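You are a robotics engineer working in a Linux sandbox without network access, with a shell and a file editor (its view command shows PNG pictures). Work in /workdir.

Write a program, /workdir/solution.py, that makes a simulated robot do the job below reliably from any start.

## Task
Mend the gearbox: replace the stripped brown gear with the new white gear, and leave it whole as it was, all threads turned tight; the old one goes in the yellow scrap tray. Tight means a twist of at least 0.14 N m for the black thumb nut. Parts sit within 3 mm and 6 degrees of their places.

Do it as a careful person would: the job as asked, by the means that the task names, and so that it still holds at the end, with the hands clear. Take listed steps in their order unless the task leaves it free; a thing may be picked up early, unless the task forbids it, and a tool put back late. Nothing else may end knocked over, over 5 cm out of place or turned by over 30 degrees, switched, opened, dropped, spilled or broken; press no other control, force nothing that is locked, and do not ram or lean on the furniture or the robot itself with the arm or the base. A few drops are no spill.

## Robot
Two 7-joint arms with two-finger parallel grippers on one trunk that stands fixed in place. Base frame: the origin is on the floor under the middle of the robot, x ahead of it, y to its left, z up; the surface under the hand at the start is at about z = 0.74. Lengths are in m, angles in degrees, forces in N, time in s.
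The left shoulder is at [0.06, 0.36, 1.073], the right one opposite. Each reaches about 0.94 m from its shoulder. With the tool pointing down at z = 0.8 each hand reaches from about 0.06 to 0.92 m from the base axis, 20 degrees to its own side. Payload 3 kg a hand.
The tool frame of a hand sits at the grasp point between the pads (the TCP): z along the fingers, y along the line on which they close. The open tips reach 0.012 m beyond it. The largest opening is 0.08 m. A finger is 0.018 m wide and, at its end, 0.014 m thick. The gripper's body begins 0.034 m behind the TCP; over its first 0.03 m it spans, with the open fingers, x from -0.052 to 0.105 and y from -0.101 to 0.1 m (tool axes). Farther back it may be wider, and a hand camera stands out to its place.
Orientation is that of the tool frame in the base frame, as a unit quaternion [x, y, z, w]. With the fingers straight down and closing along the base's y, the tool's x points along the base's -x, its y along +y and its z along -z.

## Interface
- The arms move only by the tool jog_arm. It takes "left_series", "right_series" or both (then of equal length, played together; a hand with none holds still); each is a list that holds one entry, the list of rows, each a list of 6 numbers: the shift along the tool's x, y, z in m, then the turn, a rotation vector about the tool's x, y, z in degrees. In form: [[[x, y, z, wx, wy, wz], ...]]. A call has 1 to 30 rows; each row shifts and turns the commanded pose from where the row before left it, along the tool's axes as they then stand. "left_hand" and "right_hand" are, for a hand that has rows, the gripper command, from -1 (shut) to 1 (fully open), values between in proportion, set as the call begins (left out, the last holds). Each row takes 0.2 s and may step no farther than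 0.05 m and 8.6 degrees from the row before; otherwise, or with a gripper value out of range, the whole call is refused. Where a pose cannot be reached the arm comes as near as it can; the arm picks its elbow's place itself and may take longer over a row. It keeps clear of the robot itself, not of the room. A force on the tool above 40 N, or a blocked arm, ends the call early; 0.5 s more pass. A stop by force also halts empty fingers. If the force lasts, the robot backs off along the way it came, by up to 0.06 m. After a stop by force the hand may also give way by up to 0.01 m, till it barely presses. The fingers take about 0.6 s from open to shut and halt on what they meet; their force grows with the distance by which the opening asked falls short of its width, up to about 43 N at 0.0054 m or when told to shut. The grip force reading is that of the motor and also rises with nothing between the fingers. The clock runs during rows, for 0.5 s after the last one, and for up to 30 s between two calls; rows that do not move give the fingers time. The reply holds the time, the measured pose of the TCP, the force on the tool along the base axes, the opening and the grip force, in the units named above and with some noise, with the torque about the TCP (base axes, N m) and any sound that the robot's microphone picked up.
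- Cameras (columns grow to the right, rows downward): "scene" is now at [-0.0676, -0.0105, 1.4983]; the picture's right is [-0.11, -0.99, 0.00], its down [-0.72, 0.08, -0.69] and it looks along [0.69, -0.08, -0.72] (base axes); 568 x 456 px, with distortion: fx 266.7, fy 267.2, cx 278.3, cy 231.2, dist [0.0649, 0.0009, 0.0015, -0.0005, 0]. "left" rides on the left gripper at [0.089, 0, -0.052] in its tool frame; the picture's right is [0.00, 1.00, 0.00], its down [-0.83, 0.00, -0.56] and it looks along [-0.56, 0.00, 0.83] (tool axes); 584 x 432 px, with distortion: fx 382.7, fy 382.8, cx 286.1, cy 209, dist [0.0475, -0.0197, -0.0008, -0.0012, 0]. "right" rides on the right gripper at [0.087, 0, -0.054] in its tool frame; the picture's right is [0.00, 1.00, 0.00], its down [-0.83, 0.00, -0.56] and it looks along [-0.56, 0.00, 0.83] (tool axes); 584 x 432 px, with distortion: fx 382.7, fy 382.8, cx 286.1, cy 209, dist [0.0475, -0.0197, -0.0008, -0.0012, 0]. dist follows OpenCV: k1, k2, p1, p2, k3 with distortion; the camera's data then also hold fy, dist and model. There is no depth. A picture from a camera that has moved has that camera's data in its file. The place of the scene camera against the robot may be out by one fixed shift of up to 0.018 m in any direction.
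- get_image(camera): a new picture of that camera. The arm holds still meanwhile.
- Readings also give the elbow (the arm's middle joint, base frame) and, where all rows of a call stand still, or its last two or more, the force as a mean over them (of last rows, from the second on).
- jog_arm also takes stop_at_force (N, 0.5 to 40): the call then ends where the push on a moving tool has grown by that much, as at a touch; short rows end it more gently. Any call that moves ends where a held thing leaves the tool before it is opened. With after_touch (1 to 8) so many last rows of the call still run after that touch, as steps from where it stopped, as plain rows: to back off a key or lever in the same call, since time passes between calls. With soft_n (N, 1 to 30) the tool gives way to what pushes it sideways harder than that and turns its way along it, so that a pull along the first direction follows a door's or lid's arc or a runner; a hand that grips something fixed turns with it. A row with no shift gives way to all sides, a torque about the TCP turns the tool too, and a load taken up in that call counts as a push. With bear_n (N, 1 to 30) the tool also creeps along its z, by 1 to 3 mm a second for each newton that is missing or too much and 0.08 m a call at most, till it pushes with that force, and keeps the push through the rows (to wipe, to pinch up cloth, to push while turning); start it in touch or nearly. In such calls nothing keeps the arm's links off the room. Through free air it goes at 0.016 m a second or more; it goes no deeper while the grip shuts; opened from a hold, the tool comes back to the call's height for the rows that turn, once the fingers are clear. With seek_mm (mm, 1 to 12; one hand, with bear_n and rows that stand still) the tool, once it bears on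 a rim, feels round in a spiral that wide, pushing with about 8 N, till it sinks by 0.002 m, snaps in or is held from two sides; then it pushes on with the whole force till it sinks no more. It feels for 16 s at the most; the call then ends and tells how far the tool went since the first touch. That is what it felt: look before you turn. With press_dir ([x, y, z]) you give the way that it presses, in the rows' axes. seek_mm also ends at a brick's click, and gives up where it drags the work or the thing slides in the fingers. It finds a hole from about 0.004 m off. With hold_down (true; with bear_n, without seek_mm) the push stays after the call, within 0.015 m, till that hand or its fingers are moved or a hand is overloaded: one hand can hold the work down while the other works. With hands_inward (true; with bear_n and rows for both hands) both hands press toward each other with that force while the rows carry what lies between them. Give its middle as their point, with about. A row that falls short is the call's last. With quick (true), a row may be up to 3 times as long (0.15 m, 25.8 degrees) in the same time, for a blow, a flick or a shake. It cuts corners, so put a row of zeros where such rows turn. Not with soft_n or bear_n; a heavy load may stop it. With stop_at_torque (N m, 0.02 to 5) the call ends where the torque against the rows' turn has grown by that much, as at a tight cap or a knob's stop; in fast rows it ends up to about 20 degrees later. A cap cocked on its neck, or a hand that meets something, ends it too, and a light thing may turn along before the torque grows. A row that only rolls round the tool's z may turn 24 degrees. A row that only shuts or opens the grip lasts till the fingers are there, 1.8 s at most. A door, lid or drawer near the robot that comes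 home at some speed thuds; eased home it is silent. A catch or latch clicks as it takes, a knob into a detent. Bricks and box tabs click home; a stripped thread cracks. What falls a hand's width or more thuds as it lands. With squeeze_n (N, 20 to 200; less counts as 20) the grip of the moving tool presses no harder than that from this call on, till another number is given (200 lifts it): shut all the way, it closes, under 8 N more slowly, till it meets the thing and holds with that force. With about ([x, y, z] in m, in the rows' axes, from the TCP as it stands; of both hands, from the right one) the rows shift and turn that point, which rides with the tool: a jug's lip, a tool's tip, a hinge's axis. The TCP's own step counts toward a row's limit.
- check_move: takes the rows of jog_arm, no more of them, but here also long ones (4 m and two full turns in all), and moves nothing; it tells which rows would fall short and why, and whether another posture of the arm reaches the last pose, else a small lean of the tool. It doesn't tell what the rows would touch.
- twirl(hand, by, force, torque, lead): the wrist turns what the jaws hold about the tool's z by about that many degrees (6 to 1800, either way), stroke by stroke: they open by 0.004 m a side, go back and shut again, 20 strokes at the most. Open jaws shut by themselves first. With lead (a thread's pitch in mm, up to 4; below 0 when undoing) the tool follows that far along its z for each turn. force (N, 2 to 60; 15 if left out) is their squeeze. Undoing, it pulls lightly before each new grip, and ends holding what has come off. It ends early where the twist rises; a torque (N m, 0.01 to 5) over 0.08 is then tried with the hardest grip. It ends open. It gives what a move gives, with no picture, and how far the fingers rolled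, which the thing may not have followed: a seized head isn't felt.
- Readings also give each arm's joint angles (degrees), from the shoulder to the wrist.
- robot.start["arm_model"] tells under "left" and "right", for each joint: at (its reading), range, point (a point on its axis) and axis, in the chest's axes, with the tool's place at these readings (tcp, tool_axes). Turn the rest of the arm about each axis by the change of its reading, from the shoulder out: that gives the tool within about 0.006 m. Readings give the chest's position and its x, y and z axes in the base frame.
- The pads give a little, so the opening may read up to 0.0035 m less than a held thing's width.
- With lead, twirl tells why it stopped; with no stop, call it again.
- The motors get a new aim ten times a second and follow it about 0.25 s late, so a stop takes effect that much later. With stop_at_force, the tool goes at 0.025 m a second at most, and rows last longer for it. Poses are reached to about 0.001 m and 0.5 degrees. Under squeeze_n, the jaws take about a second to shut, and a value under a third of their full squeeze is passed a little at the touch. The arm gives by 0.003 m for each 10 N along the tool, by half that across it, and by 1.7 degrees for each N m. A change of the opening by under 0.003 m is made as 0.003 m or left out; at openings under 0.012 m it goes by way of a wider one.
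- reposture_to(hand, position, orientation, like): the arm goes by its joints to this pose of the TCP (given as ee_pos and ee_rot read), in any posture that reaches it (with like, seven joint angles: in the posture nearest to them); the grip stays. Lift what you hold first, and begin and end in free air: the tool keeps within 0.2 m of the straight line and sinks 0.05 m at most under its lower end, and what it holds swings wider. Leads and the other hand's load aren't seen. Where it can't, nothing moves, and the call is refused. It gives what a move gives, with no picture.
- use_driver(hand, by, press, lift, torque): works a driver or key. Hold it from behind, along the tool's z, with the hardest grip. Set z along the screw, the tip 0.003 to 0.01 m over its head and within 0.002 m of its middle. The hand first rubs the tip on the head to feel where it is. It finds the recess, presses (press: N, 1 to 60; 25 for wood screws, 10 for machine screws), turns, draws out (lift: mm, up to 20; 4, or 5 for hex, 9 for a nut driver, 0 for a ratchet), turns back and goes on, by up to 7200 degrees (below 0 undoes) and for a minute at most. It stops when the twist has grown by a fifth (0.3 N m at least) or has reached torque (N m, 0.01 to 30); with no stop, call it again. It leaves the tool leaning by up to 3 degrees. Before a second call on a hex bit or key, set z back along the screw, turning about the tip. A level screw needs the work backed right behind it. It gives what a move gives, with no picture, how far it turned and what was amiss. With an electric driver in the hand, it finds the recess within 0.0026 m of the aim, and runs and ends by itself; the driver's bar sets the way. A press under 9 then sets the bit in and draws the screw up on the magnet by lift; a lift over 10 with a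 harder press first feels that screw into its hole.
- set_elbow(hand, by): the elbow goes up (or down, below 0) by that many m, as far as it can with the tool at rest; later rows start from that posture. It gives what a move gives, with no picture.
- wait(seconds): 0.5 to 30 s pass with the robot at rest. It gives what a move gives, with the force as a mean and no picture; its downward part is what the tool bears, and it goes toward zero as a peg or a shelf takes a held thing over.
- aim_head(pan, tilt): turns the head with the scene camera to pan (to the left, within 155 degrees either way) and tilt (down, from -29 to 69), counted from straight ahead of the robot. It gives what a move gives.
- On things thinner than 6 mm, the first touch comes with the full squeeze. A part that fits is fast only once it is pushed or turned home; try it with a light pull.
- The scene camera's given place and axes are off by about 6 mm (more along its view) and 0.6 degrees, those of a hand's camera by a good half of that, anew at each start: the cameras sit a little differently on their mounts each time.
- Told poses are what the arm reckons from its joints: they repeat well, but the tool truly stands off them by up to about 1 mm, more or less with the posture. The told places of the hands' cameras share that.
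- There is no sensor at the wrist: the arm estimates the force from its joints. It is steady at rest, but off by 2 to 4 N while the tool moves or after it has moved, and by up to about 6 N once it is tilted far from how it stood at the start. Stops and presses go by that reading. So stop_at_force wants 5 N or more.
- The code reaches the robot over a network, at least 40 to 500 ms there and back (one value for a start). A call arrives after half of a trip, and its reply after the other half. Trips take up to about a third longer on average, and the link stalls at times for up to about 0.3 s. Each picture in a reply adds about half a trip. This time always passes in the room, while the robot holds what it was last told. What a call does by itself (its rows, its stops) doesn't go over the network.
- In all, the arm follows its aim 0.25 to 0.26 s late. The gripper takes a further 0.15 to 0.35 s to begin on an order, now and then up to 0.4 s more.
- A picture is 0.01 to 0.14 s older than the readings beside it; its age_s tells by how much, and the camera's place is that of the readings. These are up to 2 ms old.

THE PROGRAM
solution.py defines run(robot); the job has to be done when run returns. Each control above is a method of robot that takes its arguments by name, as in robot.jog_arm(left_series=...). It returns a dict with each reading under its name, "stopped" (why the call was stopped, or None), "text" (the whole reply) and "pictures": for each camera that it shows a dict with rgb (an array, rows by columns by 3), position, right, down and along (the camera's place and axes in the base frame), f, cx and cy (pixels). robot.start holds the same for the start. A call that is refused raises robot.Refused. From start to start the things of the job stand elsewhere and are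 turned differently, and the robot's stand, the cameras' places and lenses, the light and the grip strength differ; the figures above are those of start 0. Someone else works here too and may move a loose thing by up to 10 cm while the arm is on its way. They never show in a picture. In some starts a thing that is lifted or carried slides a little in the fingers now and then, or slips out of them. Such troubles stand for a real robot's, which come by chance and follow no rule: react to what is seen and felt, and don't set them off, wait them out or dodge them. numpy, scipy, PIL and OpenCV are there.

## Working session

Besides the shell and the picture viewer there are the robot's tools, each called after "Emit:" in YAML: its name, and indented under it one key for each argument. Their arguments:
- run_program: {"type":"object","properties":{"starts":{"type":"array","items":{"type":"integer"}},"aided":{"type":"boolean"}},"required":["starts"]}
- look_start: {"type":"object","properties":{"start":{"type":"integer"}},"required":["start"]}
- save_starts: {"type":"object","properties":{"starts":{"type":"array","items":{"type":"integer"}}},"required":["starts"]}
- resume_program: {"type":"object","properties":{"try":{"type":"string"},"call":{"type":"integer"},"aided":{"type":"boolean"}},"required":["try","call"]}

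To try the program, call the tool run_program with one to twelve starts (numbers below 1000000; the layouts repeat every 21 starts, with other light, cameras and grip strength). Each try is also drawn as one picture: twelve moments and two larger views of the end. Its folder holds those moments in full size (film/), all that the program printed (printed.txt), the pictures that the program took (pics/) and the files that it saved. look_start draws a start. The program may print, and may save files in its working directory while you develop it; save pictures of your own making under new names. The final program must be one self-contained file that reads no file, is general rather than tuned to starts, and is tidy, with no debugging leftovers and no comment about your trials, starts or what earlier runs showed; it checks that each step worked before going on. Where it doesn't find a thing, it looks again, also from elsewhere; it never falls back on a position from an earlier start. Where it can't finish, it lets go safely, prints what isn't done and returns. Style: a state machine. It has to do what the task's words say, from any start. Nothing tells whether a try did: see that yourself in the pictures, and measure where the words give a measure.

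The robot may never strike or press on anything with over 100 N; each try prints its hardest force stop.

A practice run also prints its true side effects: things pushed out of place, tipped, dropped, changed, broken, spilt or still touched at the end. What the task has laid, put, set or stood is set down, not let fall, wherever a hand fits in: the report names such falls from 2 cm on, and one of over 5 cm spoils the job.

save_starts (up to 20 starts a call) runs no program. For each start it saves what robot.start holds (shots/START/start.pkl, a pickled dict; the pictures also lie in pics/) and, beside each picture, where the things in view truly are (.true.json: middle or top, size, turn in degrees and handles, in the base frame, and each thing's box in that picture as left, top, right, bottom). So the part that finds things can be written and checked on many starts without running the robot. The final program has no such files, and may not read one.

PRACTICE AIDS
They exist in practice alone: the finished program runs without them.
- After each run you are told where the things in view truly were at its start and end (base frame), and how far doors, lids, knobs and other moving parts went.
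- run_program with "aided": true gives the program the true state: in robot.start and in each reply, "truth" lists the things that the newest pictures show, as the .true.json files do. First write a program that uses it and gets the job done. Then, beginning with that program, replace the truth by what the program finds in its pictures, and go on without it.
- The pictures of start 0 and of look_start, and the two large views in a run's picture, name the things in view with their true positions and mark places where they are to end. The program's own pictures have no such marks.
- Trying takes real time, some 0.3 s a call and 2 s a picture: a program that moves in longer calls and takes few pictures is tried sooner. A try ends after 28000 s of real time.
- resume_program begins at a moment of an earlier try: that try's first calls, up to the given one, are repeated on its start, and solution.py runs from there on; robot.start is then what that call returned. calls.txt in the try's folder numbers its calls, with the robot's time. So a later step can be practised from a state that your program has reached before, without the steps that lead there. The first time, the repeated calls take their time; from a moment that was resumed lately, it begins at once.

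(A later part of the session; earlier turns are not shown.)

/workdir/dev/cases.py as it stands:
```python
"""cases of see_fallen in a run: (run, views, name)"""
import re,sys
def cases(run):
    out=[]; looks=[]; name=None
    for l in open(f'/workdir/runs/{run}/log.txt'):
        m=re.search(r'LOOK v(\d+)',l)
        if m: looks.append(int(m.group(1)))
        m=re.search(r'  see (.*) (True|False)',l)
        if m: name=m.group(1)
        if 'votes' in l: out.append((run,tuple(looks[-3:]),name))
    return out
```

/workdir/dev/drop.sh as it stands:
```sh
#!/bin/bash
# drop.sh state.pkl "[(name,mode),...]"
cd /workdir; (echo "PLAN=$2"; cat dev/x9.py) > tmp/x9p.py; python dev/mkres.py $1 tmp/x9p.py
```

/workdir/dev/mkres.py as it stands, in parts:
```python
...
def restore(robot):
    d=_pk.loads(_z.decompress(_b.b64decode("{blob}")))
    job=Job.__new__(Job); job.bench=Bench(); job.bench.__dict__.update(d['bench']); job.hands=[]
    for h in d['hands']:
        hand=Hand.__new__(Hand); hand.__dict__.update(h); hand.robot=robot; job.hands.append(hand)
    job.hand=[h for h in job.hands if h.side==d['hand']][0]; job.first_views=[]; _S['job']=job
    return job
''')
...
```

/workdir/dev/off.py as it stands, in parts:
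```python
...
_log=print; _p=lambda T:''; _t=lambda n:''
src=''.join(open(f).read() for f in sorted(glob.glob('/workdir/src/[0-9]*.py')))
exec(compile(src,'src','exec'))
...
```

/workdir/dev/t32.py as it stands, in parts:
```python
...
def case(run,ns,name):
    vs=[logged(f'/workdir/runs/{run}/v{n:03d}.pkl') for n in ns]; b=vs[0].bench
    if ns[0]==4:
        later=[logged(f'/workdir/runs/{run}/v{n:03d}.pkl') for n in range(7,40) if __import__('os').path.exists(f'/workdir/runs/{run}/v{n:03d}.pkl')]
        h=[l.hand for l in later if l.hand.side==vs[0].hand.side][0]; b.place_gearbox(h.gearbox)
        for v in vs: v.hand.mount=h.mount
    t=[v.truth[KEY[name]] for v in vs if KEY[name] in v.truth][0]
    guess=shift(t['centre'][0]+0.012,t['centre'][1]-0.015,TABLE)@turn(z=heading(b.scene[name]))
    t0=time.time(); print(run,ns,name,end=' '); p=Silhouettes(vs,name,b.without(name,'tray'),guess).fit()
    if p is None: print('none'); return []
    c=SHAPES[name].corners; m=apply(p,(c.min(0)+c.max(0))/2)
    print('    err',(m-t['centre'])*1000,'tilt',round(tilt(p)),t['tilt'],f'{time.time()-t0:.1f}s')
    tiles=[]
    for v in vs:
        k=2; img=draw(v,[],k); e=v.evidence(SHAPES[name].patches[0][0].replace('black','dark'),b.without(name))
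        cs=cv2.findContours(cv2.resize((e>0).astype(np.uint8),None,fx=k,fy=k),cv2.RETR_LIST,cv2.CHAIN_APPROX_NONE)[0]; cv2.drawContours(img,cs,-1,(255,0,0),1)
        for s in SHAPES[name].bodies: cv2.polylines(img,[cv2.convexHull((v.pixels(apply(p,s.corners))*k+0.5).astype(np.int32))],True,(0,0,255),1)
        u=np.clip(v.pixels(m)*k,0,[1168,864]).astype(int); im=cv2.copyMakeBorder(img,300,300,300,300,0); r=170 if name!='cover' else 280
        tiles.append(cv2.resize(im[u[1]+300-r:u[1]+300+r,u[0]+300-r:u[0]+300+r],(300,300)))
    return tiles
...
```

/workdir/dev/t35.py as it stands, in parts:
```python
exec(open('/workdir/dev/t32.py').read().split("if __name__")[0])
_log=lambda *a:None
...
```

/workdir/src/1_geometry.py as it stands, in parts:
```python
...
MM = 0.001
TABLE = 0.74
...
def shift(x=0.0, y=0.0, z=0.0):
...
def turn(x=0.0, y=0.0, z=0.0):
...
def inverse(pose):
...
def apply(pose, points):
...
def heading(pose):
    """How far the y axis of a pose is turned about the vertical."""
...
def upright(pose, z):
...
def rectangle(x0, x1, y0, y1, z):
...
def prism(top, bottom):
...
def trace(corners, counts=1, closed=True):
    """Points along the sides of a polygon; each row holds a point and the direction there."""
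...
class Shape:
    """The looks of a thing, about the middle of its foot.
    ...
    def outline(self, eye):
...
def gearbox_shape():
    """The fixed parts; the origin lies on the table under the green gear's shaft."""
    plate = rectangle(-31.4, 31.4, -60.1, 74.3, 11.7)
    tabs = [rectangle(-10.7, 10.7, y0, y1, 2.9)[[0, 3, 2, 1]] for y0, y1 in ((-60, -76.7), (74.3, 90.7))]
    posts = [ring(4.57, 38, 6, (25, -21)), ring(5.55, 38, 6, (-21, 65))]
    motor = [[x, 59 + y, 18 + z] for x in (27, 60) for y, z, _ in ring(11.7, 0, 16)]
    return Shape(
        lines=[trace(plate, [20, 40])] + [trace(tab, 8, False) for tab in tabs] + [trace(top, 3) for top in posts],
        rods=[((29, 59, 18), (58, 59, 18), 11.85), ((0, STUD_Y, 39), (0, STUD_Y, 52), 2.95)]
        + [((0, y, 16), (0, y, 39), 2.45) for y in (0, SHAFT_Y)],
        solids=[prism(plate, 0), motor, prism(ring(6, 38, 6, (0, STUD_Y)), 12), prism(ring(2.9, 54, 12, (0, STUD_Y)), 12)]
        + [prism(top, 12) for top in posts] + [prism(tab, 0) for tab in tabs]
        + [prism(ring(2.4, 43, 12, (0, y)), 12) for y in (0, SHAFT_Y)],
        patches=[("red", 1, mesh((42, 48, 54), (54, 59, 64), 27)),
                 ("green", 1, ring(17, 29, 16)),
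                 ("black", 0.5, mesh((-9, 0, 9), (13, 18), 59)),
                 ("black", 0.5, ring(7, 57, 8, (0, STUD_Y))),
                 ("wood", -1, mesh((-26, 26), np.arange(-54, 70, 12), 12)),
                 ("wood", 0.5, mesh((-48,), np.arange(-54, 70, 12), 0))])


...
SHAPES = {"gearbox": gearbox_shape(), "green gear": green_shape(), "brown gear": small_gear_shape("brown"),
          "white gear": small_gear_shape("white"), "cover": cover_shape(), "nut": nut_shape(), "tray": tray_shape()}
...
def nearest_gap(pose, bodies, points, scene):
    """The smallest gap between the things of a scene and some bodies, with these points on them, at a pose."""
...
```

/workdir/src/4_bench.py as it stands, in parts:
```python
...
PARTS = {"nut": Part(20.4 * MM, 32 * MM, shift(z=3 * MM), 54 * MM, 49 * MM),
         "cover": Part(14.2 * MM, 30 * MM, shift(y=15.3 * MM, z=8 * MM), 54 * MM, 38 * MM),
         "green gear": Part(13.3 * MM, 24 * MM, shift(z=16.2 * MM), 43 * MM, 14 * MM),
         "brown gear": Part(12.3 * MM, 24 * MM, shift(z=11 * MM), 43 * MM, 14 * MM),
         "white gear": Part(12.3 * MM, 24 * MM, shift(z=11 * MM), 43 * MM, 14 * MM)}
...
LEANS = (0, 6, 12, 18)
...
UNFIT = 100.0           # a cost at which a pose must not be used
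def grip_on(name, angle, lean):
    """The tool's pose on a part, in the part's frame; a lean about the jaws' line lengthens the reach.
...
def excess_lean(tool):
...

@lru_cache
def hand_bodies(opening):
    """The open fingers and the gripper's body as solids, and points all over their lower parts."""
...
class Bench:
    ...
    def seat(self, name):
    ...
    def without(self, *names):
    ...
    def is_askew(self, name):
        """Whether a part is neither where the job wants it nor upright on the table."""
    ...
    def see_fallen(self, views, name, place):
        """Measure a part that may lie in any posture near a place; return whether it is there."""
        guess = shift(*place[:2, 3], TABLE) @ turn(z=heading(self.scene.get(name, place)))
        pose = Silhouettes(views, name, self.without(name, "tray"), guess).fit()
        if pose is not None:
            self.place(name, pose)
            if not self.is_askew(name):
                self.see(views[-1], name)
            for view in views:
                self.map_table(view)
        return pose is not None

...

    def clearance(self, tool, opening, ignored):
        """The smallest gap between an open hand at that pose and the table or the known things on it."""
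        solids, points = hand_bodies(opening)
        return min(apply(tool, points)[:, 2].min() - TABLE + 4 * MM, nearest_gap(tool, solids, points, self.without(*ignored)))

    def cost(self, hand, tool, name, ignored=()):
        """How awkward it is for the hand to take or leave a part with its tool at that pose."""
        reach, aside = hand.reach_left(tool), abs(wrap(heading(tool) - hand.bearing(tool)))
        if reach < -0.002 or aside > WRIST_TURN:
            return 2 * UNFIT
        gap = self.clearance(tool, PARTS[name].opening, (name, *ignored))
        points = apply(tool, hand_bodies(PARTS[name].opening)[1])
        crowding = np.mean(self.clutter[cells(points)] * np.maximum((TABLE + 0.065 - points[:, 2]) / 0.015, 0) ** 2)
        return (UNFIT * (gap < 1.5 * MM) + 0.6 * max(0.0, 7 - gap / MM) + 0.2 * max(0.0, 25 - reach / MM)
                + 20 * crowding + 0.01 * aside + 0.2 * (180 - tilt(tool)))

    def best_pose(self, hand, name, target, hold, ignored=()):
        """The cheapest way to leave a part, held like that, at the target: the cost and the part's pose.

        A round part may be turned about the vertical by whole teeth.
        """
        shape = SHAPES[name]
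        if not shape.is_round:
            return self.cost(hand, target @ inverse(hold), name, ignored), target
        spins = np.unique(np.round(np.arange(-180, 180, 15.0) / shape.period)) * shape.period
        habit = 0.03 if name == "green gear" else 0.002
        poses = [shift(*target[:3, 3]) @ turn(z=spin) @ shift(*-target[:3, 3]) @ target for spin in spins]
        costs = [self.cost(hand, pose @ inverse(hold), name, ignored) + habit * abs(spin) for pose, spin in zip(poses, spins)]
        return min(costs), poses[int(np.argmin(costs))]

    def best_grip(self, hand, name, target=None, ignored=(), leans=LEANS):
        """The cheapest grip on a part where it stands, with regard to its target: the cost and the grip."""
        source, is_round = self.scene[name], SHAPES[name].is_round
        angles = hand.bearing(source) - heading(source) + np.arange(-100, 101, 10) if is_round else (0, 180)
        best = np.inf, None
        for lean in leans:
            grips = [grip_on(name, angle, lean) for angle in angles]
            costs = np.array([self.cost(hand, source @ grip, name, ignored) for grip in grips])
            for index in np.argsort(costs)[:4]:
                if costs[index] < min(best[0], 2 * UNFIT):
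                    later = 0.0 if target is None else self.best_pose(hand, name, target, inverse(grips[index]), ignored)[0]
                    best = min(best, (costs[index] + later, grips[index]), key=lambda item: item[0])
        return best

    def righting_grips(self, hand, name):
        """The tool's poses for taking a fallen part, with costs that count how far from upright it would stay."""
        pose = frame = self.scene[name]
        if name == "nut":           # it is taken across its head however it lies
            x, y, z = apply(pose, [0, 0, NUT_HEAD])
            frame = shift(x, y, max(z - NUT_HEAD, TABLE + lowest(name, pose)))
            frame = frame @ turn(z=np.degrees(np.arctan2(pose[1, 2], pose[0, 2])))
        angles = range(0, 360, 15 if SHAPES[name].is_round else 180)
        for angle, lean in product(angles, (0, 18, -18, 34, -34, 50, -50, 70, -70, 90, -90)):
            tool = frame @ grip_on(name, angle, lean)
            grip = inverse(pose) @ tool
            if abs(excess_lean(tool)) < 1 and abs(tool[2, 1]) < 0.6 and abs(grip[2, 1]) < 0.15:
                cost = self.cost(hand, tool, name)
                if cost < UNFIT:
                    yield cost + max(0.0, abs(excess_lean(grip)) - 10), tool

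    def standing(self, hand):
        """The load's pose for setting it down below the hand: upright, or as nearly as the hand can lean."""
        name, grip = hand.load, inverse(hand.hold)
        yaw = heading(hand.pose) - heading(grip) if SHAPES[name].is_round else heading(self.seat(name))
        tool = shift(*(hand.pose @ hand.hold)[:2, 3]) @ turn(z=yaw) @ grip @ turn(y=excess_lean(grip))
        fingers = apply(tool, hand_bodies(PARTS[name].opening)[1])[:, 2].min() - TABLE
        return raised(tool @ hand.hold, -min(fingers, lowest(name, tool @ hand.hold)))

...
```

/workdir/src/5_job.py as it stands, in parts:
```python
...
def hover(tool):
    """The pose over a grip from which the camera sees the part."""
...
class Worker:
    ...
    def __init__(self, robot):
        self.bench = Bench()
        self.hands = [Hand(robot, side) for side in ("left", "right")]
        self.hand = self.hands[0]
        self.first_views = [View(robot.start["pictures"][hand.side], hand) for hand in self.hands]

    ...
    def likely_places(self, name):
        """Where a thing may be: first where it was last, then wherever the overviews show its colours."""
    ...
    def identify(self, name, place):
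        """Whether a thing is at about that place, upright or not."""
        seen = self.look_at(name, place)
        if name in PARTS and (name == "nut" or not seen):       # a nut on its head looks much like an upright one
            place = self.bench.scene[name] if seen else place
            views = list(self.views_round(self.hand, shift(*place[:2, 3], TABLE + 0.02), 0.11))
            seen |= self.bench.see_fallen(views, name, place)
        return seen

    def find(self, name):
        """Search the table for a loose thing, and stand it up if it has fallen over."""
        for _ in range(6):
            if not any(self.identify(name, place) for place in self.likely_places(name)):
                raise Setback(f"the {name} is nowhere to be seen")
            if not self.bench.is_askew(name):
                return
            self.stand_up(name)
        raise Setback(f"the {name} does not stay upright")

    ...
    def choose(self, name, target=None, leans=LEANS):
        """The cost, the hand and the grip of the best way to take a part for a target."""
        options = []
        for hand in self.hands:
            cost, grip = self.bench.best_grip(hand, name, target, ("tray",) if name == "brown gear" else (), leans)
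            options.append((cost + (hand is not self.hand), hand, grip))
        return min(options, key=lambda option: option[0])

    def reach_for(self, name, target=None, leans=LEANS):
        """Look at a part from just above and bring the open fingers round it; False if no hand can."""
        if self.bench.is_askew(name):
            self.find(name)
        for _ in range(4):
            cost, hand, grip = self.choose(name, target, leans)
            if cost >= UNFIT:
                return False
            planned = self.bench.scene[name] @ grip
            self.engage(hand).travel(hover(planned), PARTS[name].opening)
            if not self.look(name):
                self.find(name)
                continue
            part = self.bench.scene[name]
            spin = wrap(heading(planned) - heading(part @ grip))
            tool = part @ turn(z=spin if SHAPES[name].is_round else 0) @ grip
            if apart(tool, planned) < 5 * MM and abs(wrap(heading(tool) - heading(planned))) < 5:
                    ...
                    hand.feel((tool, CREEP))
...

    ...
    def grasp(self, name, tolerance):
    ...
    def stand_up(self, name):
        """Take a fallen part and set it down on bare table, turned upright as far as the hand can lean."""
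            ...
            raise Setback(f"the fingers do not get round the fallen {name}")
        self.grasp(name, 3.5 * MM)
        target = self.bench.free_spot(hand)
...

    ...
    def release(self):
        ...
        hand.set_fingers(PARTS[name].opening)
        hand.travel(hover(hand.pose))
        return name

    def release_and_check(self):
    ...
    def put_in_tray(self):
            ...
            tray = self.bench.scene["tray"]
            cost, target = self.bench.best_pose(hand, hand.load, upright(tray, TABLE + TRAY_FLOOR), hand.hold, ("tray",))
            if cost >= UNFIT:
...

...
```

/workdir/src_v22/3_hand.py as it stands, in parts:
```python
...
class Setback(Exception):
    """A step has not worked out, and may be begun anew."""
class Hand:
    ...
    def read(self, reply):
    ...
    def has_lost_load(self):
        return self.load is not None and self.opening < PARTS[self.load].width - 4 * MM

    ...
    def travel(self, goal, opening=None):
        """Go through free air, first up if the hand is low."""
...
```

```bash
cd /workdir && grep -vE "jog_arm|measure gearbox" runs/027_start300/log.txt | cut -c1-190 | head -80; cd dev; python t32.py "cases('027_start300')"
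```

```text
   0.0 #0     choose nut 0.4 right (570.3 -80.0 15.0 h-1.3 t0.2) 0.2s
 327.6 #2     LOOK v001 right (569.8 -80.1 81.6 h-1.3 t0.3) load None
 327.6 #2         measure nut 75 q=0.81 (570.1 -80.2 -0.0 h24.8 t0.0) from (570.3 -80.0 0.0 h25.0 t0.0) TRUE(570 -80 0 y175 t0)
 327.6 #2       see nut True [] 0.0s
 338.0 #5     free_spot (600.0 -80.0 0.0 h44.8 t0.0) 0.2s
 342.9 #8   DROP nut table
 342.9 #8   STATE recover
 346.0 #11    LOOK v002 right (599.0 -90.2 109.9 h26.8 t0.2) load None
 346.0 #11      see nut False [] 0.2s
 348.6 #13    LOOK v003 right (560.2 -108.8 122.4 h26.6 t22.2) load None
 352.2 #15    LOOK v004 right (597.5 -90.2 130.3 h-33.1 t0.3) load None
 356.8 #17    LOOK v005 right (598.5 -90.1 129.4 h86.5 t0.2) load None
 356.8 #17        measure nut 72 q=0.40 (586.8 -59.0 0.1 h41.2 t0.2) from (586.4 -59.2 0.0 h37.6 t0.0) TRUE(589 -60 -4 y-108 t90)
 356.8 #17        measure nut 80 q=0.47 (593.1 -60.2 3.6 h36.4 t47.1) from (592.6 -61.0 3.6 h40.9 t47.0) TRUE(589 -60 -4 y-108 t90)
 356.8 #17        measure nut 72 q=0.40 (592.8 -60.8 4.0 h46.9 t47.0) from (592.6 -61.0 3.6 h40.9 t47.0) TRUE(589 -60 -4 y-108 t90)
 356.8 #17        measure nut 87 q=0.67 (595.3 -61.1 9.9 h-14.9 t89.4) from (594.6 -62.1 9.8 h-20.5 t90.0) TRUE(589 -60 -4 y-108 t90)
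 356.8 #17        measure nut 87 q=0.64 (595.3 -62.1 9.9 h-16.5 t89.4) from (594.6 -62.1 9.8 h-20.5 t90.0) TRUE(589 -60 -4 y-108 t90)
 356.8 #17        measure nut 73 q=0.53 (595.1 -61.7 10.2 h-19.3 t89.7) from (594.6 -62.1 9.8 h-20.5 t90.0) TRUE(589 -60 -4 y-108 t90)
 356.8 #17        votes 0.87 nut (594.6 -62.1 9.8 h-20.5 t90.0) tilt 90 TRUE(589 -60 -4 y-108 t90) 5.4s
 379.4 #22    free_spot (630.0 130.0 2.5 h94.7 t21.9) 0.2s
 388.6 #24    lower True off [1.19 0.24 0.53]
 392.3 #26    STOOD UP nut 0.3s
 395.7 #28    LOOK v006 left (631.0 130.3 110.1 h-22.0 t0.5) load None
 395.7 #28        measure nut 72 q=0.82 (634.8 133.5 2.6 h93.5 t0.0) from (631.2 130.2 3.0 h94.7 t0.0) TRUE(636 133 0 y-136 t0)
 395.7 #28      see nut True [] 0.0s
 398.1 #30    LOOK v007 left (596.8 149.3 121.3 h-21.4 t22.1) load None
 401.7 #32    LOOK v008 left (634.5 132.9 130.6 h-81.5 t0.3) load None
 406.3 #34    LOOK v009 left (634.3 132.7 130.3 h38.4 t0.4) load None
 406.3 #34        measure nut 83 q=0.71 (637.8 132.5 -1.2 h114.2 t0.2) from (636.3 132.8 -1.4 h108.7 t0.0) TRUE(636 133 0 y-136 t0)
 406.3 #34        measure nut 73 q=0.88 (636.6 132.5 -1.4 h114.5 t0.1) from (636.3 132.8 -1.4 h108.7 t0.0) TRUE(636 133 0 y-136 t0)
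 406.3 #34        measure nut 73 q=0.81 (636.4 132.8 -1.0 h114.4 t0.1) from (636.3 132.8 -1.4 h108.7 t0.0) TRUE(636 133 0 y-136 t0)
 406.3 #34        measure nut 72 q=0.47 (643.9 134.7 1.7 h120.3 t47.0) from (642.1 134.8 1.7 h128.6 t47.0) TRUE(636 133 0 y-136 t0)
 406.3 #34        measure nut 72 q=0.57 (643.2 134.8 1.6 h118.9 t47.1) from (642.1 134.8 1.7 h128.6 t47.0) TRUE(636 133 0 y-136 t0)
 406.3 #34        measure nut 73 q=0.41 (634.9 141.9 9.3 h100.1 t89.9) from (634.5 141.4 8.9 h100.2 t90.0) TRUE(636 133 0 y-136 t0)
 406.3 #34        measure nut 80 q=0.66 (636.6 132.1 16.9 h34.1 t0.1) from (636.4 132.9 16.4 h25.0 t0.0) TRUE(636 133 0 y-136 t0)
 406.3 #34        measure nut 80 q=0.54 (637.1 133.4 16.9 h34.6 t0.7) from (636.4 132.9 16.4 h25.0 t0.0) TRUE(636 133 0 y-136 t0)
 406.3 #34        votes 0.89 nut (636.3 132.8 -1.4 h108.7 t0.0) tilt 0 TRUE(636 133 0 y-136 t0) 4.6s
 406.3 #34        measure nut 73 q=0.81 (636.5 132.9 -1.2 h114.4 t0.0) from (636.3 132.8 -1.4 h108.7 t0.0) TRUE(636 133 0 y-136 t0)
 406.3 #34      see nut True [] 0.0s
 406.3 #34    choose nut 0.7 left (636.5 132.9 13.8 h-21.5 t0.0) 0.1s
 414.4 #36    LOOK v010 left (636.7 132.9 82.6 h-21.5 t0.3) load None
 414.4 #36        measure nut 75 q=0.77 (636.6 132.8 -0.8 h114.1 t0.0) from (636.5 132.9 -1.2 h114.4 t0.0) TRUE(636 133 0 y-136 t0)
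 414.4 #36      see nut True [] 0.0s
 424.6 #39    free_spot (600.0 -70.0 0.0 h114.1 t0.0) 0.1s
 430.1 #42  DROP nut box
 430.1 #42  STATE recover
 433.0 #45    LOOK v011 left (686.0 -6.5 109.9 h-30.2 t0.1) load None
 433.0 #45      see nut False [] 0.2s
 435.6 #47    LOOK v012 left (650.7 14.1 122.0 h-30.4 t21.9) load None
 439.1 #49    LOOK v013 left (685.7 -6.2 129.9 h-90.4 t0.3) load None
 443.7 #51    LOOK v014 left (685.6 -6.3 129.8 h29.6 t0.3) load None
 443.7 #51        measure nut 26 q=0.65 (649.9 -7.2 -10.1 h143.4 t47.1) from (649.4 -8.5 -10.2 h141.6 t47.0) TRUE(568 -134 -4 y-123 t90)
 443.7 #51        votes 0.40 nut None TRUE(568 -134 -4 y-123 t90) 5.8s
 452.0 #53    LOOK v015 left (646.6 -6.9 239.9 h0.1 t0.0) load None
 460.0 #56    LOOK v016 right (796.9 -127.6 109.0 h17.4 t0.0) load None
 460.0 #56      see nut False [] 0.2s
 462.4 #58    LOOK v017 right (758.6 -140.3 122.6 h17.7 t22.0) load None
 466.0 #60    LOOK v018 right (797.6 -128.0 129.7 h-42.5 t0.3) load None
 470.6 #62    LOOK v019 right (798.6 -127.7 129.5 h77.2 t0.0) load None
 470.6 #62        votes 0.50 nut None TRUE(568 -134 -4 y-123 t90) 4.0s
 477.6 #64    LOOK v020 right (795.6 -97.8 109.3 h19.5 t0.0) load None
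 477.6 #64      see nut False [] 0.1s
 480.1 #66    LOOK v021 right (757.0 -112.1 122.7 h19.6 t21.7) load None
 483.6 #68    LOOK v022 right (795.4 -97.9 129.4 h-40.3 t0.5) load None
 488.2 #70    LOOK v023 right (796.3 -97.9 129.6 h79.5 t0.1) load None
 488.2 #70        votes 0.50 nut None TRUE(568 -134 -4 y-123 t90) 3.8s
 496.0 #72    LOOK v024 right (680.2 -151.3 280.9 h0.2 t20.3) load None
 498.7 #74    LOOK v025 right (792.0 -86.6 109.7 h20.4 t0.2) load None
 498.7 #74      see nut False [] 0.1s
 501.1 #76    LOOK v026 right (753.4 -100.1 122.2 h20.3 t21.9) load None
 504.7 #78    LOOK v027 right (791.8 -86.2 129.6 h-39.4 t0.2) load None
 509.3 #80    LOOK v028 right (792.3 -86.0 129.9 h80.3 t0.1) load None
 509.3 #80        votes 0.49 nut None TRUE(568 -134 -4 y-123 t90) 4.7s
 517.6 #82    LOOK v029 right (550.6 -120.9 280.5 h0.4 t0.4) load None
 523.9 #85    LOOK v030 left (549.9 119.7 280.5 h-0.3 t0.3) load None
 531.1 #88    LOOK v031 right (801.8 -132.9 110.0 h16.9 t0.1) load None
 531.1 #88      see nut False [] 0.2s
 533.5 #90    LOOK v032 right (760.6 -144.7 122.4 h17.3 t22.0) load None
 537.2 #92    LOOK v033 right (799.9 -131.9 130.3 h-43.0 t0.1) load None
 541.9 #94    LOOK v034 right (800.4 -131.8 129.9 h77.2 t0.1) load None
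027_start300 (3, 4, 5) nut     err [-0.92  0.04 -1.12] tilt 90 90 5.6s
027_start300 (7, 8, 9) nut     err [ 0.25 -0.13 -2.17] tilt 0 0 4.6s
027_start300 (12, 13, 14) nut none
027_start300 (17, 18, 19) nut none
027_start300 (21, 22, 23) nut none
027_start300 (26, 27, 28) nut none
027_start300 (32, 33, 34) nut none
027_start300 (43, 44, 45) nut     err [-0.6   0.9  -0.56] tilt 90 90 4.7s
027_start300 (47, 48, 49) nut     err [-0.74  0.86 -0.51] tilt 90 90 4.7s
027_start300 (51, 52, 53) nut     err [-0.7   0.54 -0.52] tilt 90 90 4.5s
```

View /workdir/tmp/a.png

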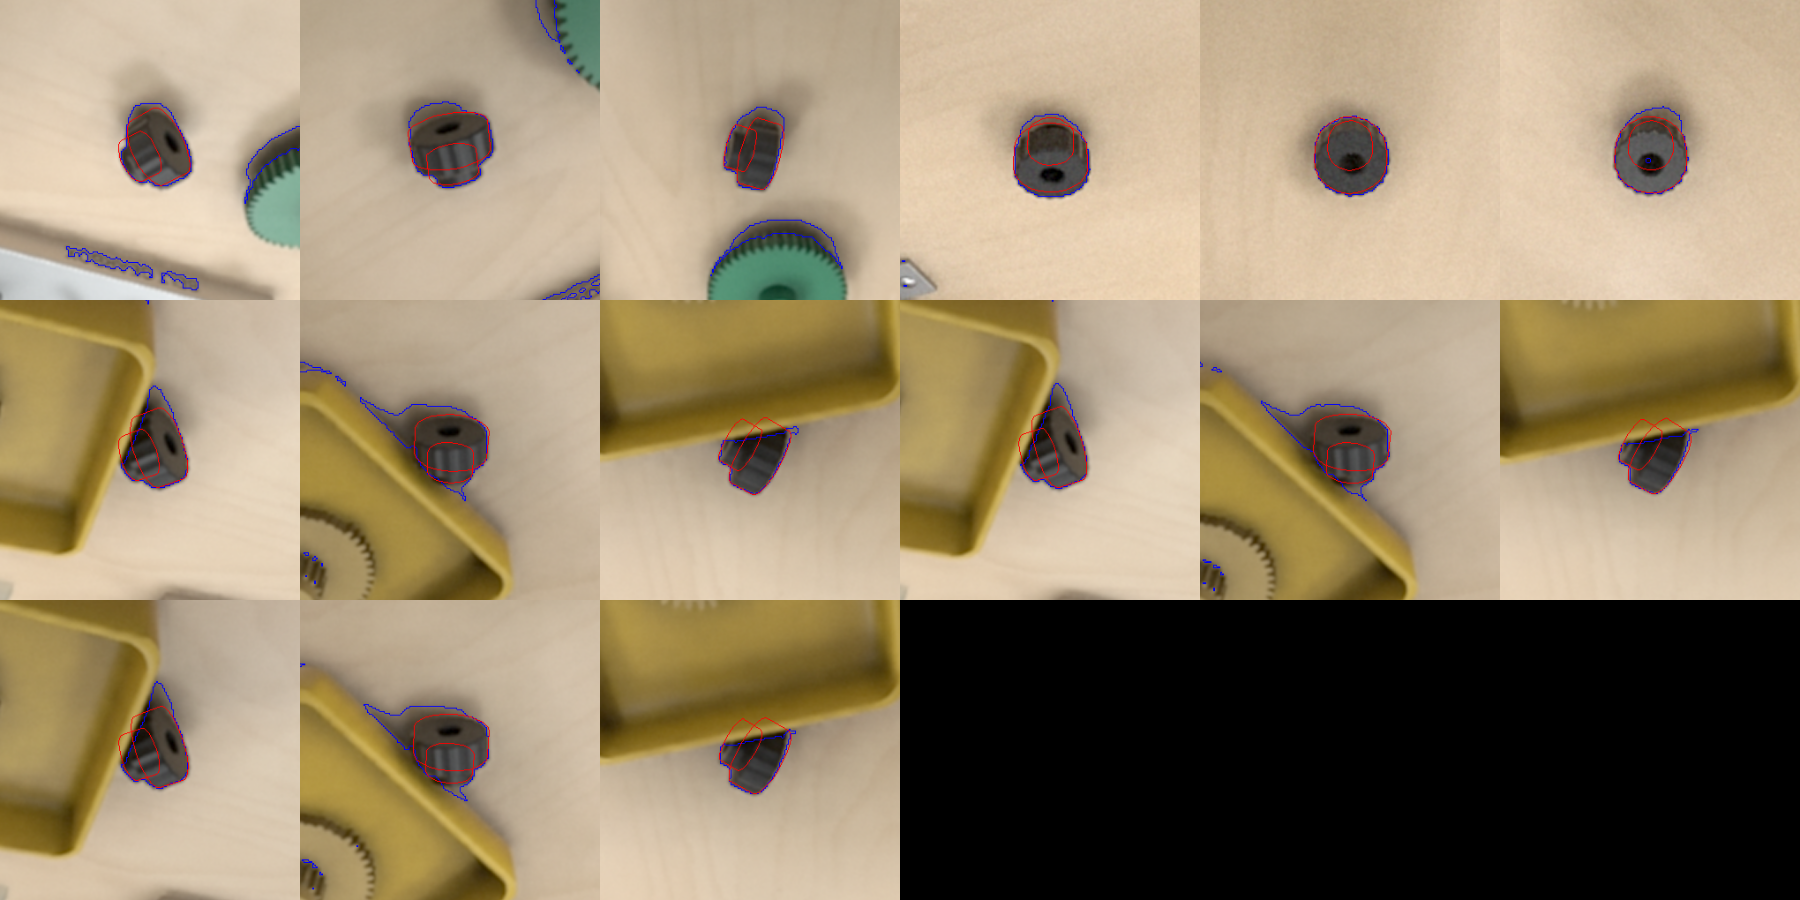

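```bash
cd /workdir && grep -l "slipped out" runs/0[0-2]*/printed.txt runs/*/log.txt 2>/dev/null | sort | uniq; for f in $(grep -l "slipped out" runs/*/log.txt); do echo "== $f"; grep -B3 "EXC.*slipped out" $f | cut -c1-230; done; ls runs | wc -l
```

```text
runs/015_start118/log.txt
runs/015_start118/printed.txt
runs/022_start310/log.txt
runs/022_start310/printed.txt
runs/024_start300/printed.txt
runs/026_start300/log.txt
runs/026_start300/printed.txt
== runs/015_start118/log.txt
 231.2 #36      see_load True [ -0.01   0.05 -16.35] tilt 0.3 0.5s
 231.2 #36        measure gearbox 114 q=0.96 (684.3 20.7 0.4 h-0.2 t0.1) from (684.3 20.7 0.3 h-0.2 t0.1) 
 236.0 #37      jog_arm right_series=20 stop_at_force=7 -> 600.6 10.1 26.5 w=0.0 f=[0.6, 0.8, 2.1] j7=39.7 STOP stopped in row 14 (right hand): the held thing left the tool; the commanded pose is now the mea 
 236.0 #37  !!! EXC Setback('the nut has slipped out of the fingers')
== runs/022_start310/log.txt
 226.1 #33  STATE park_nut
 226.1 #33    free_spot (720.0 -90.0 0.0 h35.5 t0.0) 0.3s
 230.2 #34      jog_arm right_series=23 -> 741.6 -67.7 85.1 w=0.0 f=[-1.6, 1.6, 0.4] j7=-67.9 STOP stopped in row 15 (right hand): the held thing left the tool; the commanded pose is now the mea 
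 230.2 #34  !!! EXC Setback('the nut has slipped out of the fingers')
--
 357.9 #91      jog_arm left_series=3 left_hand=-1.0 -> 746.6 125.3 23.9 w=12.5 f=[1.3, 1.9, 0.9] j7=-9.4  
 361.4 #92      jog_arm left_series=14 stop_at_force=12 -> 746.5 125.4 92.0 w=12.5 f=[1.3, 1.0, -0.2] j7=-10.2  
 363.1 #93      jog_arm left_series=11 -> 762.5 95.7 93.2 w=0.0 f=[0.2, 1.5, 1.2] j7=20.4 STOP stopped in row 5 (left hand): the held thing left the tool; the commanded pose is now the measu 
 363.1 #93  !!! EXC Setback('the white gear has slipped out of the fingers')
== runs/026_start300/log.txt
 469.1 #57      jog_arm left_series=15 stop_at_force=12 -> 624.5 104.0 87.0 w=20.0 f=[-0.1, 0.9, -0.4] j7=-25.2  
 469.1 #57    free_spot (630.0 100.0 1.8 h175.0 t3.9) 0.2s
 474.1 #58      jog_arm left_series=20 -> 633.3 101.8 83.2 w=0.0 f=[0.4, -0.5, 1.9] j7=41.6 STOP stopped in row 20 (left hand): the held thing left the tool; the commanded pose is now the meas 
 474.1 #58  !!! EXC Setback('the nut has slipped out of the fingers')
76
```

```bash
cd /workdir && cp -r src tmp/src_before && python - <<'EOF'
import re
def sub(p,a,b,n=1):
    s=open(p).read(); assert s.count(a)>=1,(p,a); 
    if n==1: assert s.count(a)==1,(p,a,s.count(a))
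    open(p,'w').write(s.replace(a,b))
G,V,H,B,J=['src/'+f for f in ('1_geometry.py','2_vision.py','3_hand.py','4_bench.py','5_job.py')]
sub(G,'''    return Shape(
        lines=[trace(rim, [22, 18]), trace(foot, [22, 18])], solids=[], panes=[np.vstack([rim, foot])],
''','''    sides = [np.vstack([np.linspace(rim[k - 1], rim[k], 16), foot[[k - 1, k]]]) for k in range(4)]
    walls = [np.vstack([side, side * [0.96, 0.95, 1]]) for side in sides]
    return Shape(
        lines=[trace(rim, [22, 18]), trace(foot, [22, 18])], solids=[],
        panes=walls + [prism(rectangle(-52, 52, -42, 42, 4), 0)],
''')
sub(H,"self.opening < PARTS[self.load].width - 4 * MM","self.opening < 8 * MM")
sub(B,'''    def clearance(self, tool, opening, ignored):
        """The smallest gap between an open hand at that pose and the table or the known things on it."""
        solids, points = hand_bodies(opening)
        return min(apply(tool, points)[:, 2].min() - TABLE + 4 * MM, nearest_gap(tool, solids, points, self.without(*ignored)))

    def cost(self, hand, tool, name, ignored=()):''','''    def cost(self, hand, tool, name):''')
sub(B,'''        gap = self.clearance(tool, PARTS[name].opening, (name, *ignored))
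        points = apply(tool, hand_bodies(PARTS[name].opening)[1])
''','''        solids, points = hand_bodies(PARTS[name].opening)
        gap = nearest_gap(tool, solids, points, self.without(name))
        points = apply(tool, points)
        gap = min(gap, points[:, 2].min() - TABLE + 4 * MM)
''')
sub(B,"def best_pose(self, hand, name, target, hold, ignored=()):","def best_pose(self, hand, name, target, hold):")
sub(B,"name, ignored)","name)",0)
sub(B,"target=None, ignored=(), leans=LEANS","target, leans")
sub(B,"inverse(grips[index]), ignored)[0]","inverse(grips[index]))[0]")
sub(B,'self.without(name, "tray"), guess','self.without(name), guess')
sub(J,'''target, ("tray",) if name == "brown gear" else (), leans)''','target, leans)')
sub(J,'''hand.hold, ("tray",))''','hand.hold)')
sub(B,'''        for angle, lean in product(angles, (0, 18, -18, 34, -34, 50, -50, 70, -70, 90, -90)):
            tool = frame @ grip_on(name, angle, lean)
            grip = inverse(pose) @ tool
            if abs(excess_lean(tool)) < 1 and abs(tool[2, 1]) < 0.6 and abs(grip[2, 1]) < 0.15:
                cost = self.cost(hand, tool, name)
                if cost < UNFIT:
                    yield cost + max(0.0, abs(excess_lean(grip)) - 10), tool
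''','''        for angle, lean in product(angles, (0, 18, -18, 34, -34, 50, -50, 70, -70, 90, -90)):
            for off in (0, -3, 3, -6, 6) if lean == 0 else (0,):
                tool = frame @ grip_on(name, angle, lean) @ shift(x=off * MM)
                grip = inverse(pose) @ tool
                if abs(excess_lean(tool)) < 1 and abs(tool[2, 1]) < 0.6 and (is_crosswise(grip) or lean == 0):
                    cost = self.cost(hand, tool, name)
                    rest = max(0.0, abs(excess_lean(grip)) - 10) if is_crosswise(grip) else 180
                    if cost < UNFIT:
                        yield cost + rest + abs(off) / 2, tool
''')
sub(B,'''@lru_cache
def hand_bodies''','''def is_crosswise(grip):
    """Whether the jaws close across a part's axis, so that a lean of the tool can turn it upright."""
    return abs(grip[2, 1]) < 0.15


@lru_cache
def hand_bodies''')
sub(B,'''        name, grip = hand.load, inverse(hand.hold)
        yaw = heading(hand.pose) - heading(grip) if SHAPES[name].is_round else heading(self.seat(name))
        tool = shift(*(hand.pose @ hand.hold)[:2, 3]) @ turn(z=yaw) @ grip @ turn(y=excess_lean(grip))
''','''        name, grip, tool = hand.load, inverse(hand.hold), hand.pose
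        if is_crosswise(grip):
            yaw = heading(tool) - heading(grip) if SHAPES[name].is_round else heading(self.seat(name))
            tool = shift(*(tool @ hand.hold)[:2, 3]) @ turn(z=yaw) @ grip @ turn(y=excess_lean(grip))
''')
sub(J,'''        if name in PARTS and (name == "nut" or not seen):       # a nut on its head looks much like an upright one
''','''        if name in self.fallen and (name == "nut" or not seen):     # a nut on its head looks much like an upright one
''')
sub(J,'''            if not any(self.identify(name, place) for place in self.likely_places(name)):
                raise Setback(f"the {name} is nowhere to be seen")
            if not self.bench.is_askew(name):
                return
            self.stand_up(name)
''','''            found = any(self.identify(name, place) for place in self.likely_places(name))
            if found and not self.bench.is_askew(name):
                self.fallen.discard(name)
                return
            if not found and (name in self.fallen or name not in PARTS):
                raise Setback(f"the {name} is nowhere to be seen")
            self.fallen.add(name)
            if found:
                self.stand_up(name)
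''')
sub(J,'''        if self.bench.is_askew(name):
            self.find(name)
        for _ in range(4):''','''        if name in self.fallen:
            self.find(name)
        for _ in range(4):''')
sub(J,'''        self.first_views = [View''','''        self.fallen = set()         # the parts that may lie in any posture
        self.first_views = [View''')
sub(J,'''            hand.travel(hover(hand.pose))
            self.find(name)
        elif''','''            self.fallen.add(name)
            hand.travel(hover(hand.pose))
            self.find(name)
        elif''')
sub(J,"self.grasp(name, 3.5 * MM)",'self.grasp(name, (8 if name == "nut" else 3.5) * MM)')
sub('dev/mkres.py',"job.first_views=[];","job.first_views=[]; job.fallen=set();")
sub('dev/t32.py',"b.without(name,'tray')","b.without(name)")
EOF
grep -n "ignored\|clearance" src/*.py; cat dev/t10.py
cat > dev/t36.py <<'EOF'
exec(open('/workdir/dev/off.py').read())
old={'__name__':'old'}; exec(''.join(open(f).read() for f in sorted(glob.glob('/workdir/src_v22/[0-9]*.py'))),old)
rng=np.random.default_rng(0); bad=0
for _ in range(300):
    eye=rng.uniform([-.3,-.3,.08],[.3,.3,.4]); a=SHAPES['tray'].outline(eye); b=old['SHAPES']['tray'].outline(eye)
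    bad+= a.shape!=b.shape or not np.allclose(a,b)
print('tray outlines differing',bad,[len(p.planes) for p in SHAPES['tray'].panes])
EOF
python dev/t36.py
```

```text
src/4_bench.py:181:    def vacant(self, ignored):
src/4_bench.py:184:        for name, pose in self.without(ignored).items():
from off import *
class FR:
    def __init__(s,n): s.start=pickle.load(open(f'/workdir/shots/{n}/start.pkl','rb'))
for s in range(int(sys.argv[1]),int(sys.argv[2])):
    T=start_truth(s); w=Worker(FR(s)); b=w.bench; t0=time.time()
    b.place_gearbox(shift(*T['large green gear']['centre'][:2],TABLE))
    b.place('white gear',shift(*T['new white gear']['centre'][:2],TABLE))
    b.place('tray',shift(*T['yellow scrap tray']['centre'][:2],TABLE)@turn(z=T['yellow scrap tray']['yaw']))
    for v in w.first_views: b.map_table(v)
    out=[]
    def take(n,target=None,leans=LEANS):
        c,h,g=w.choose(n,target,leans)
        if c>=UNFIT:
            out.append(f'{n[:3]}:UNFIT{c:.0f}')
            if target is None: return
            take(n); park(min(w.hands,key=lambda h:apart(target,shift(*h.shoulder)))); c,h,g=w.choose(n,target,leans)
            if c>=UNFIT: out.append('STILL UNFIT'); return
        w.hand=h; h.pose=b.scene[n]@g; w.note_load(n); out.append(f'{n[:3]}:{h.side[0]}{c:.0f}/l{180-tilt(g):.0f}')
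    def park(r=None):
        h=w.hand; p=b.free_spot(h,r)
        if p is None: out.append('NOSPOT'); p=shift(0.3,0,TABLE)
        else: out.append('@%d,%d'%tuple((p-b.scene['gearbox'])[:2,3]*1000))
        b.place(h.load,p); h.load=None
    take('nut',None,(0,)); park(); take('cover'); park(); take('green gear'); park()
    tr=upright(b.scene['tray'],TABLE+TRAY_FLOOR); take('brown gear',tr); b.place('brown gear',tr); w.hand.load=None
    for n in ('white gear','green gear','cover','nut'):
        take(n,b.seat(n),(0,) if n=='nut' else LEANS); b.place(n,b.seat(n)); w.hand.load=None
    print(s,' '.join(out),round(time.time()-t0,1))
tray outlines differing 0 [8, 8, 8, 8, 6]
```

```bash
cd /workdir/dev && sed -i "s#glob.glob('/workdir/src/\[0-9\]\*.py')#glob.glob('/workdir/'+__import__('os').environ.get('SRC','src')+'/[0-9]*.py')#" off.py && (python t10.py 0 21 > ../tmp/o1.txt 2>&1 & SRC=src_v22 python t10.py 0 21 > ../tmp/o2.txt 2>&1; wait); paste -d'\n' ../tmp/o2.txt ../tmp/o1.txt | cut -c1-170
```

```text
0 nut:l2/l0 @-84,0 cov:l3/l0 @-4,189 gre:l0/l0 @-134,-50 bro:l2/l0 whi:l1/l0 gre:l1/l0 cov:l3/l0 nut:l3/l0 2.2
0 nut:l2/l0 @-94,9 cov:l3/l0 @-4,199 gre:l0/l0 @-134,-50 bro:l2/l0 whi:l1/l0 gre:l1/l0 cov:l3/l0 nut:l3/l0 2.3
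1 nut:l6/l0 @-84,119 cov:l3/l0 @-4,209 gre:l1/l0 @-104,-80 bro:l10/l18 whi:l2/l0 gre:l2/l0 cov:l3/l0 nut:l6/l0 1.5
1 nut:l6/l0 @-84,99 cov:l3/l0 @-4,199 gre:l1/l0 @-104,-80 bro:l10/l18 whi:l1/l0 gre:l2/l0 cov:l3/l0 nut:l6/l0 1.6
2 nut:r3/l0 @-84,-10 cov:r3/l0 @25,-300 gre:r1/l0 @-104,69 bro:r0/l0 whi:l2/l0 gre:l1/l0 cov:r4/l0 nut:r3/l0 2.1
2 nut:r3/l0 @-84,-10 cov:r3/l0 @-114,99 gre:r1/l0 @45,-220 bro:r0/l0 whi:l2/l0 gre:r3/l0 cov:r3/l0 nut:r3/l0 2.1
3 nut:l2/l0 @-64,129 cov:l3/l0 @15,209 gre:l0/l0 @-104,39 bro:l1/l0 whi:l1/l0 gre:l1/l0 cov:l3/l0 nut:l3/l0 1.8
3 nut:l2/l0 @-84,29 cov:l3/l0 @-104,139 gre:l0/l0 @5,159 bro:l1/l0 whi:l1/l0 gre:l1/l0 cov:l3/l0 nut:l3/l0 1.7
4 nut:l2/l0 @-54,149 cov:l3/l0 @25,199 gre:l0/l0 @-104,-110 bro:l1/l0 whi:r4/l6 gre:l2/l0 cov:l3/l0 nut:l3/l0 1.9
4 nut:l2/l0 @-54,129 cov:l3/l0 @25,199 gre:l0/l0 @-94,-100 bro:l1/l0 whi:r4/l6 gre:l2/l0 cov:l3/l0 nut:l3/l0 2.0
5 nut:l2/l0 @-114,39 cov:l3/l0 @-104,149 gre:l0/l0 @5,159 bro:l1/l0 whi:l1/l0 gre:l1/l0 cov:l3/l0 nut:l2/l0 1.5
5 nut:l2/l0 @-104,29 cov:l3/l0 @-104,139 gre:l0/l0 @-4,159 bro:l1/l0 whi:l1/l0 gre:l1/l0 cov:l3/l0 nut:l2/l0 1.8
6 nut:l2/l0 @-54,139 cov:l3/l0 @25,199 gre:l0/l0 @-104,-20 bro:l1/l0 whi:l1/l0 gre:l1/l0 cov:l3/l0 nut:l3/l0 1.6
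6 nut:l2/l0 @-84,0 cov:l3/l0 @-4,199 gre:l0/l0 @-134,-50 bro:l1/l0 whi:l1/l0 gre:l0/l0 cov:l3/l0 nut:l3/l0 1.7
7 nut:r3/l0 @-84,-90 cov:r3/l0 @-4,-190 gre:r1/l0 @-94,-170 bro:r0/l0 whi:r0/l0 gre:r2/l0 cov:r3/l0 nut:r2/l0 1.5
7 nut:r3/l0 @-84,-70 cov:r3/l0 @-4,-190 gre:r1/l0 @-94,-150 bro:r0/l0 whi:r0/l0 gre:r2/l0 cov:r3/l0 nut:r2/l0 1.9
8 nut:l2/l0 @-94,89 cov:l3/l0 @15,199 gre:l0/l0 @-74,-80 bro:r2/l0 whi:r0/l0 gre:l1/l0 cov:l3/l0 nut:l2/l0 1.4
8 nut:l2/l0 @-94,69 cov:l3/l0 @15,199 gre:l0/l0 @-84,-10 bro:r2/l0 whi:r0/l0 gre:l1/l0 cov:l3/l0 nut:l2/l0 1.7
9 nut:r3/l0 @-84,-10 cov:r3/l0 @55,-250 gre:r1/l0 @-94,-90 bro:r0/l0 whi:r0/l0 gre:r3/l0 cov:r3/l0 nut:r3/l0 1.8
9 nut:r3/l0 @-84,-40 cov:r3/l0 @-134,-30 gre:r1/l0 @35,-140 bro:r0/l0 whi:r0/l0 gre:r3/l0 cov:r3/l0 nut:r3/l0 1.7
10 nut:l2/l0 @-84,-60 cov:l3/l0 @-4,199 gre:l0/l0 @-104,19 bro:l3/l0 whi:l3/l0 gre:l1/l0 cov:l3/l0 nut:l3/l0 2.0
10 nut:l2/l0 @-94,0 cov:l3/l0 @-4,199 gre:l0/l0 @-114,-80 bro:l3/l0 whi:l1/l0 gre:l1/l0 cov:l3/l0 nut:l3/l0 2.3
11 nut:l2/l0 @-84,39 cov:l3/l0 @-104,149 gre:l0/l0 @-4,159 bro:l1/l0 whi:l1/l0 gre:l1/l0 cov:l3/l0 nut:l3/l0 1.6
11 nut:l2/l0 @-94,49 cov:l3/l0 @-94,159 gre:l0/l0 @-4,159 bro:l1/l0 whi:l1/l0 gre:l1/l0 cov:l3/l0 nut:l3/l0 1.4
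12 nut:r8/l0 @-94,-20 cov:l4/l6 @-84,199 gre:l2/l6 @-104,59 bro:l8/l18 whi:l3/l0 gre:l5/l6 cov:l5/l6 nut:r8/l0 2.1
12 nut:r8/l0 @-94,-30 cov:l4/l6 @-104,79 gre:l2/l6 @-44,209 bro:l8/l18 whi:l3/l0 gre:l4/l6 cov:l5/l6 nut:r8/l0 1.8
13 nut:l2/l0 @-54,129 cov:l3/l0 @25,199 gre:l0/l0 @-104,-40 bro:r1/l0 whi:r1/l0 gre:l2/l0 cov:l3/l0 nut:l3/l0 1.8
13 nut:l2/l0 @-84,-20 cov:l3/l0 @-4,199 gre:l0/l0 @-84,-100 bro:r1/l0 whi:r0/l0 gre:l2/l0 cov:l3/l0 nut:l3/l0 1.7
14 nut:r3/l0 @-64,-140 cov:r3/l0 @15,-200 gre:r1/l0 @-94,109 bro:r1/l0 whi:r2/l0 gre:l2/l0 cov:r4/l0 nut:r2/l0 1.5
14 nut:r3/l0 @-54,-120 cov:r3/l0 @25,-200 gre:r1/l0 @-94,109 bro:r0/l0 whi:l2/l0 gre:l1/l0 cov:r4/l0 nut:r3/l0 1.6
15 nut:l2/l0 @-94,-60 cov:l3/l0 @-84,219 gre:l0/l0 @-104,-140 bro:l1/l0 whi:l1/l0 gre:l1/l0 cov:l3/l0 nut:l3/l0 1.1
15 nut:l2/l0 @-84,-80 cov:l3/l0 @-94,209 gre:l0/l0 @-114,-150 bro:l1/l0 whi:l1/l0 gre:l1/l0 cov:l3/l0 nut:l3/l0 1.2
16 nut:r8/l0 @-74,-110 cov:l4/l6 @-84,269 gre:l2/l6 @-124,-50 bro:r11/l12 whi:l4/l0 gre:l5/l0 cov:l5/l6 nut:r8/l0 1.8
16 nut:r8/l0 @-64,-110 cov:l4/l6 @-94,249 gre:l2/l6 @-114,-50 bro:r11/l12 whi:l4/l0 gre:l5/l6 cov:l5/l6 nut:r8/l0 1.9
17 nut:l2/l0 @-94,39 cov:l3/l0 @15,209 gre:l0/l0 @-84,-30 bro:l1/l0 whi:l1/l0 gre:l1/l0 cov:l3/l0 nut:l3/l0 1.2
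17 nut:l2/l0 @-84,19 cov:l3/l0 @15,219 gre:l0/l0 @-134,69 bro:l1/l0 whi:l1/l0 gre:l1/l0 cov:l3/l0 nut:l3/l0 1.4
18 nut:r3/l0 @-84,-10 cov:r3/l0 @-104,99 gre:r1/l0 @-134,-60 bro:r1/l0 whi:l4/l0 gre:r4/l0 cov:r4/l0 nut:r4/l0 1.9
18 nut:r3/l0 @-84,-40 cov:r3/l0 @-104,69 gre:r1/l0 @-144,-60 bro:r0/l0 whi:l4/l0 gre:r3/l0 cov:r3/l0 nut:r3/l0 2.0
19 nut:l2/l0 @-104,59 cov:l3/l0 @-4,329 gre:l0/l0 @-104,-80 bro:l1/l0 whi:l3/l6 gre:l1/l0 cov:l3/l0 nut:l2/l0 1.4
19 nut:l2/l0 @-104,59 cov:l3/l0 @5,329 gre:l0/l0 @-104,-80 bro:l1/l0 whi:l3/l6 gre:l1/l0 cov:l3/l0 nut:l2/l0 1.9
20 nut:l2/l0 @-84,89 cov:l3/l0 @-84,189 gre:l0/l0 @-104,-10 bro:r4/l6 whi:l2/l0 gre:l1/l0 cov:l3/l0 nut:l3/l0 1.9
20 nut:l2/l0 @-84,49 cov:l3/l0 @-94,159 gre:l0/l0 @-104,-30 bro:r4/l6 whi:l2/l0 gre:l1/l0 cov:l3/l0 nut:l3/l0 2.0
```

```bash
cd /workdir && ls runs/022_start30[0-5]/s_*park_nut.pkl; dev/drop.sh $(ls runs/022_start301/s_*park_nut.pkl) "[('nut','box')]*5+[('nut','table')]*2"
```

```text
runs/022_start300/s_033_park_nut.pkl
runs/022_start301/s_035_park_nut.pkl
runs/022_start302/s_034_park_nut.pkl
runs/022_start303/s_036_park_nut.pkl
runs/022_start304/s_032_park_nut.pkl
runs/022_start305/s_032_park_nut.pkl
1716 solution.py
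```

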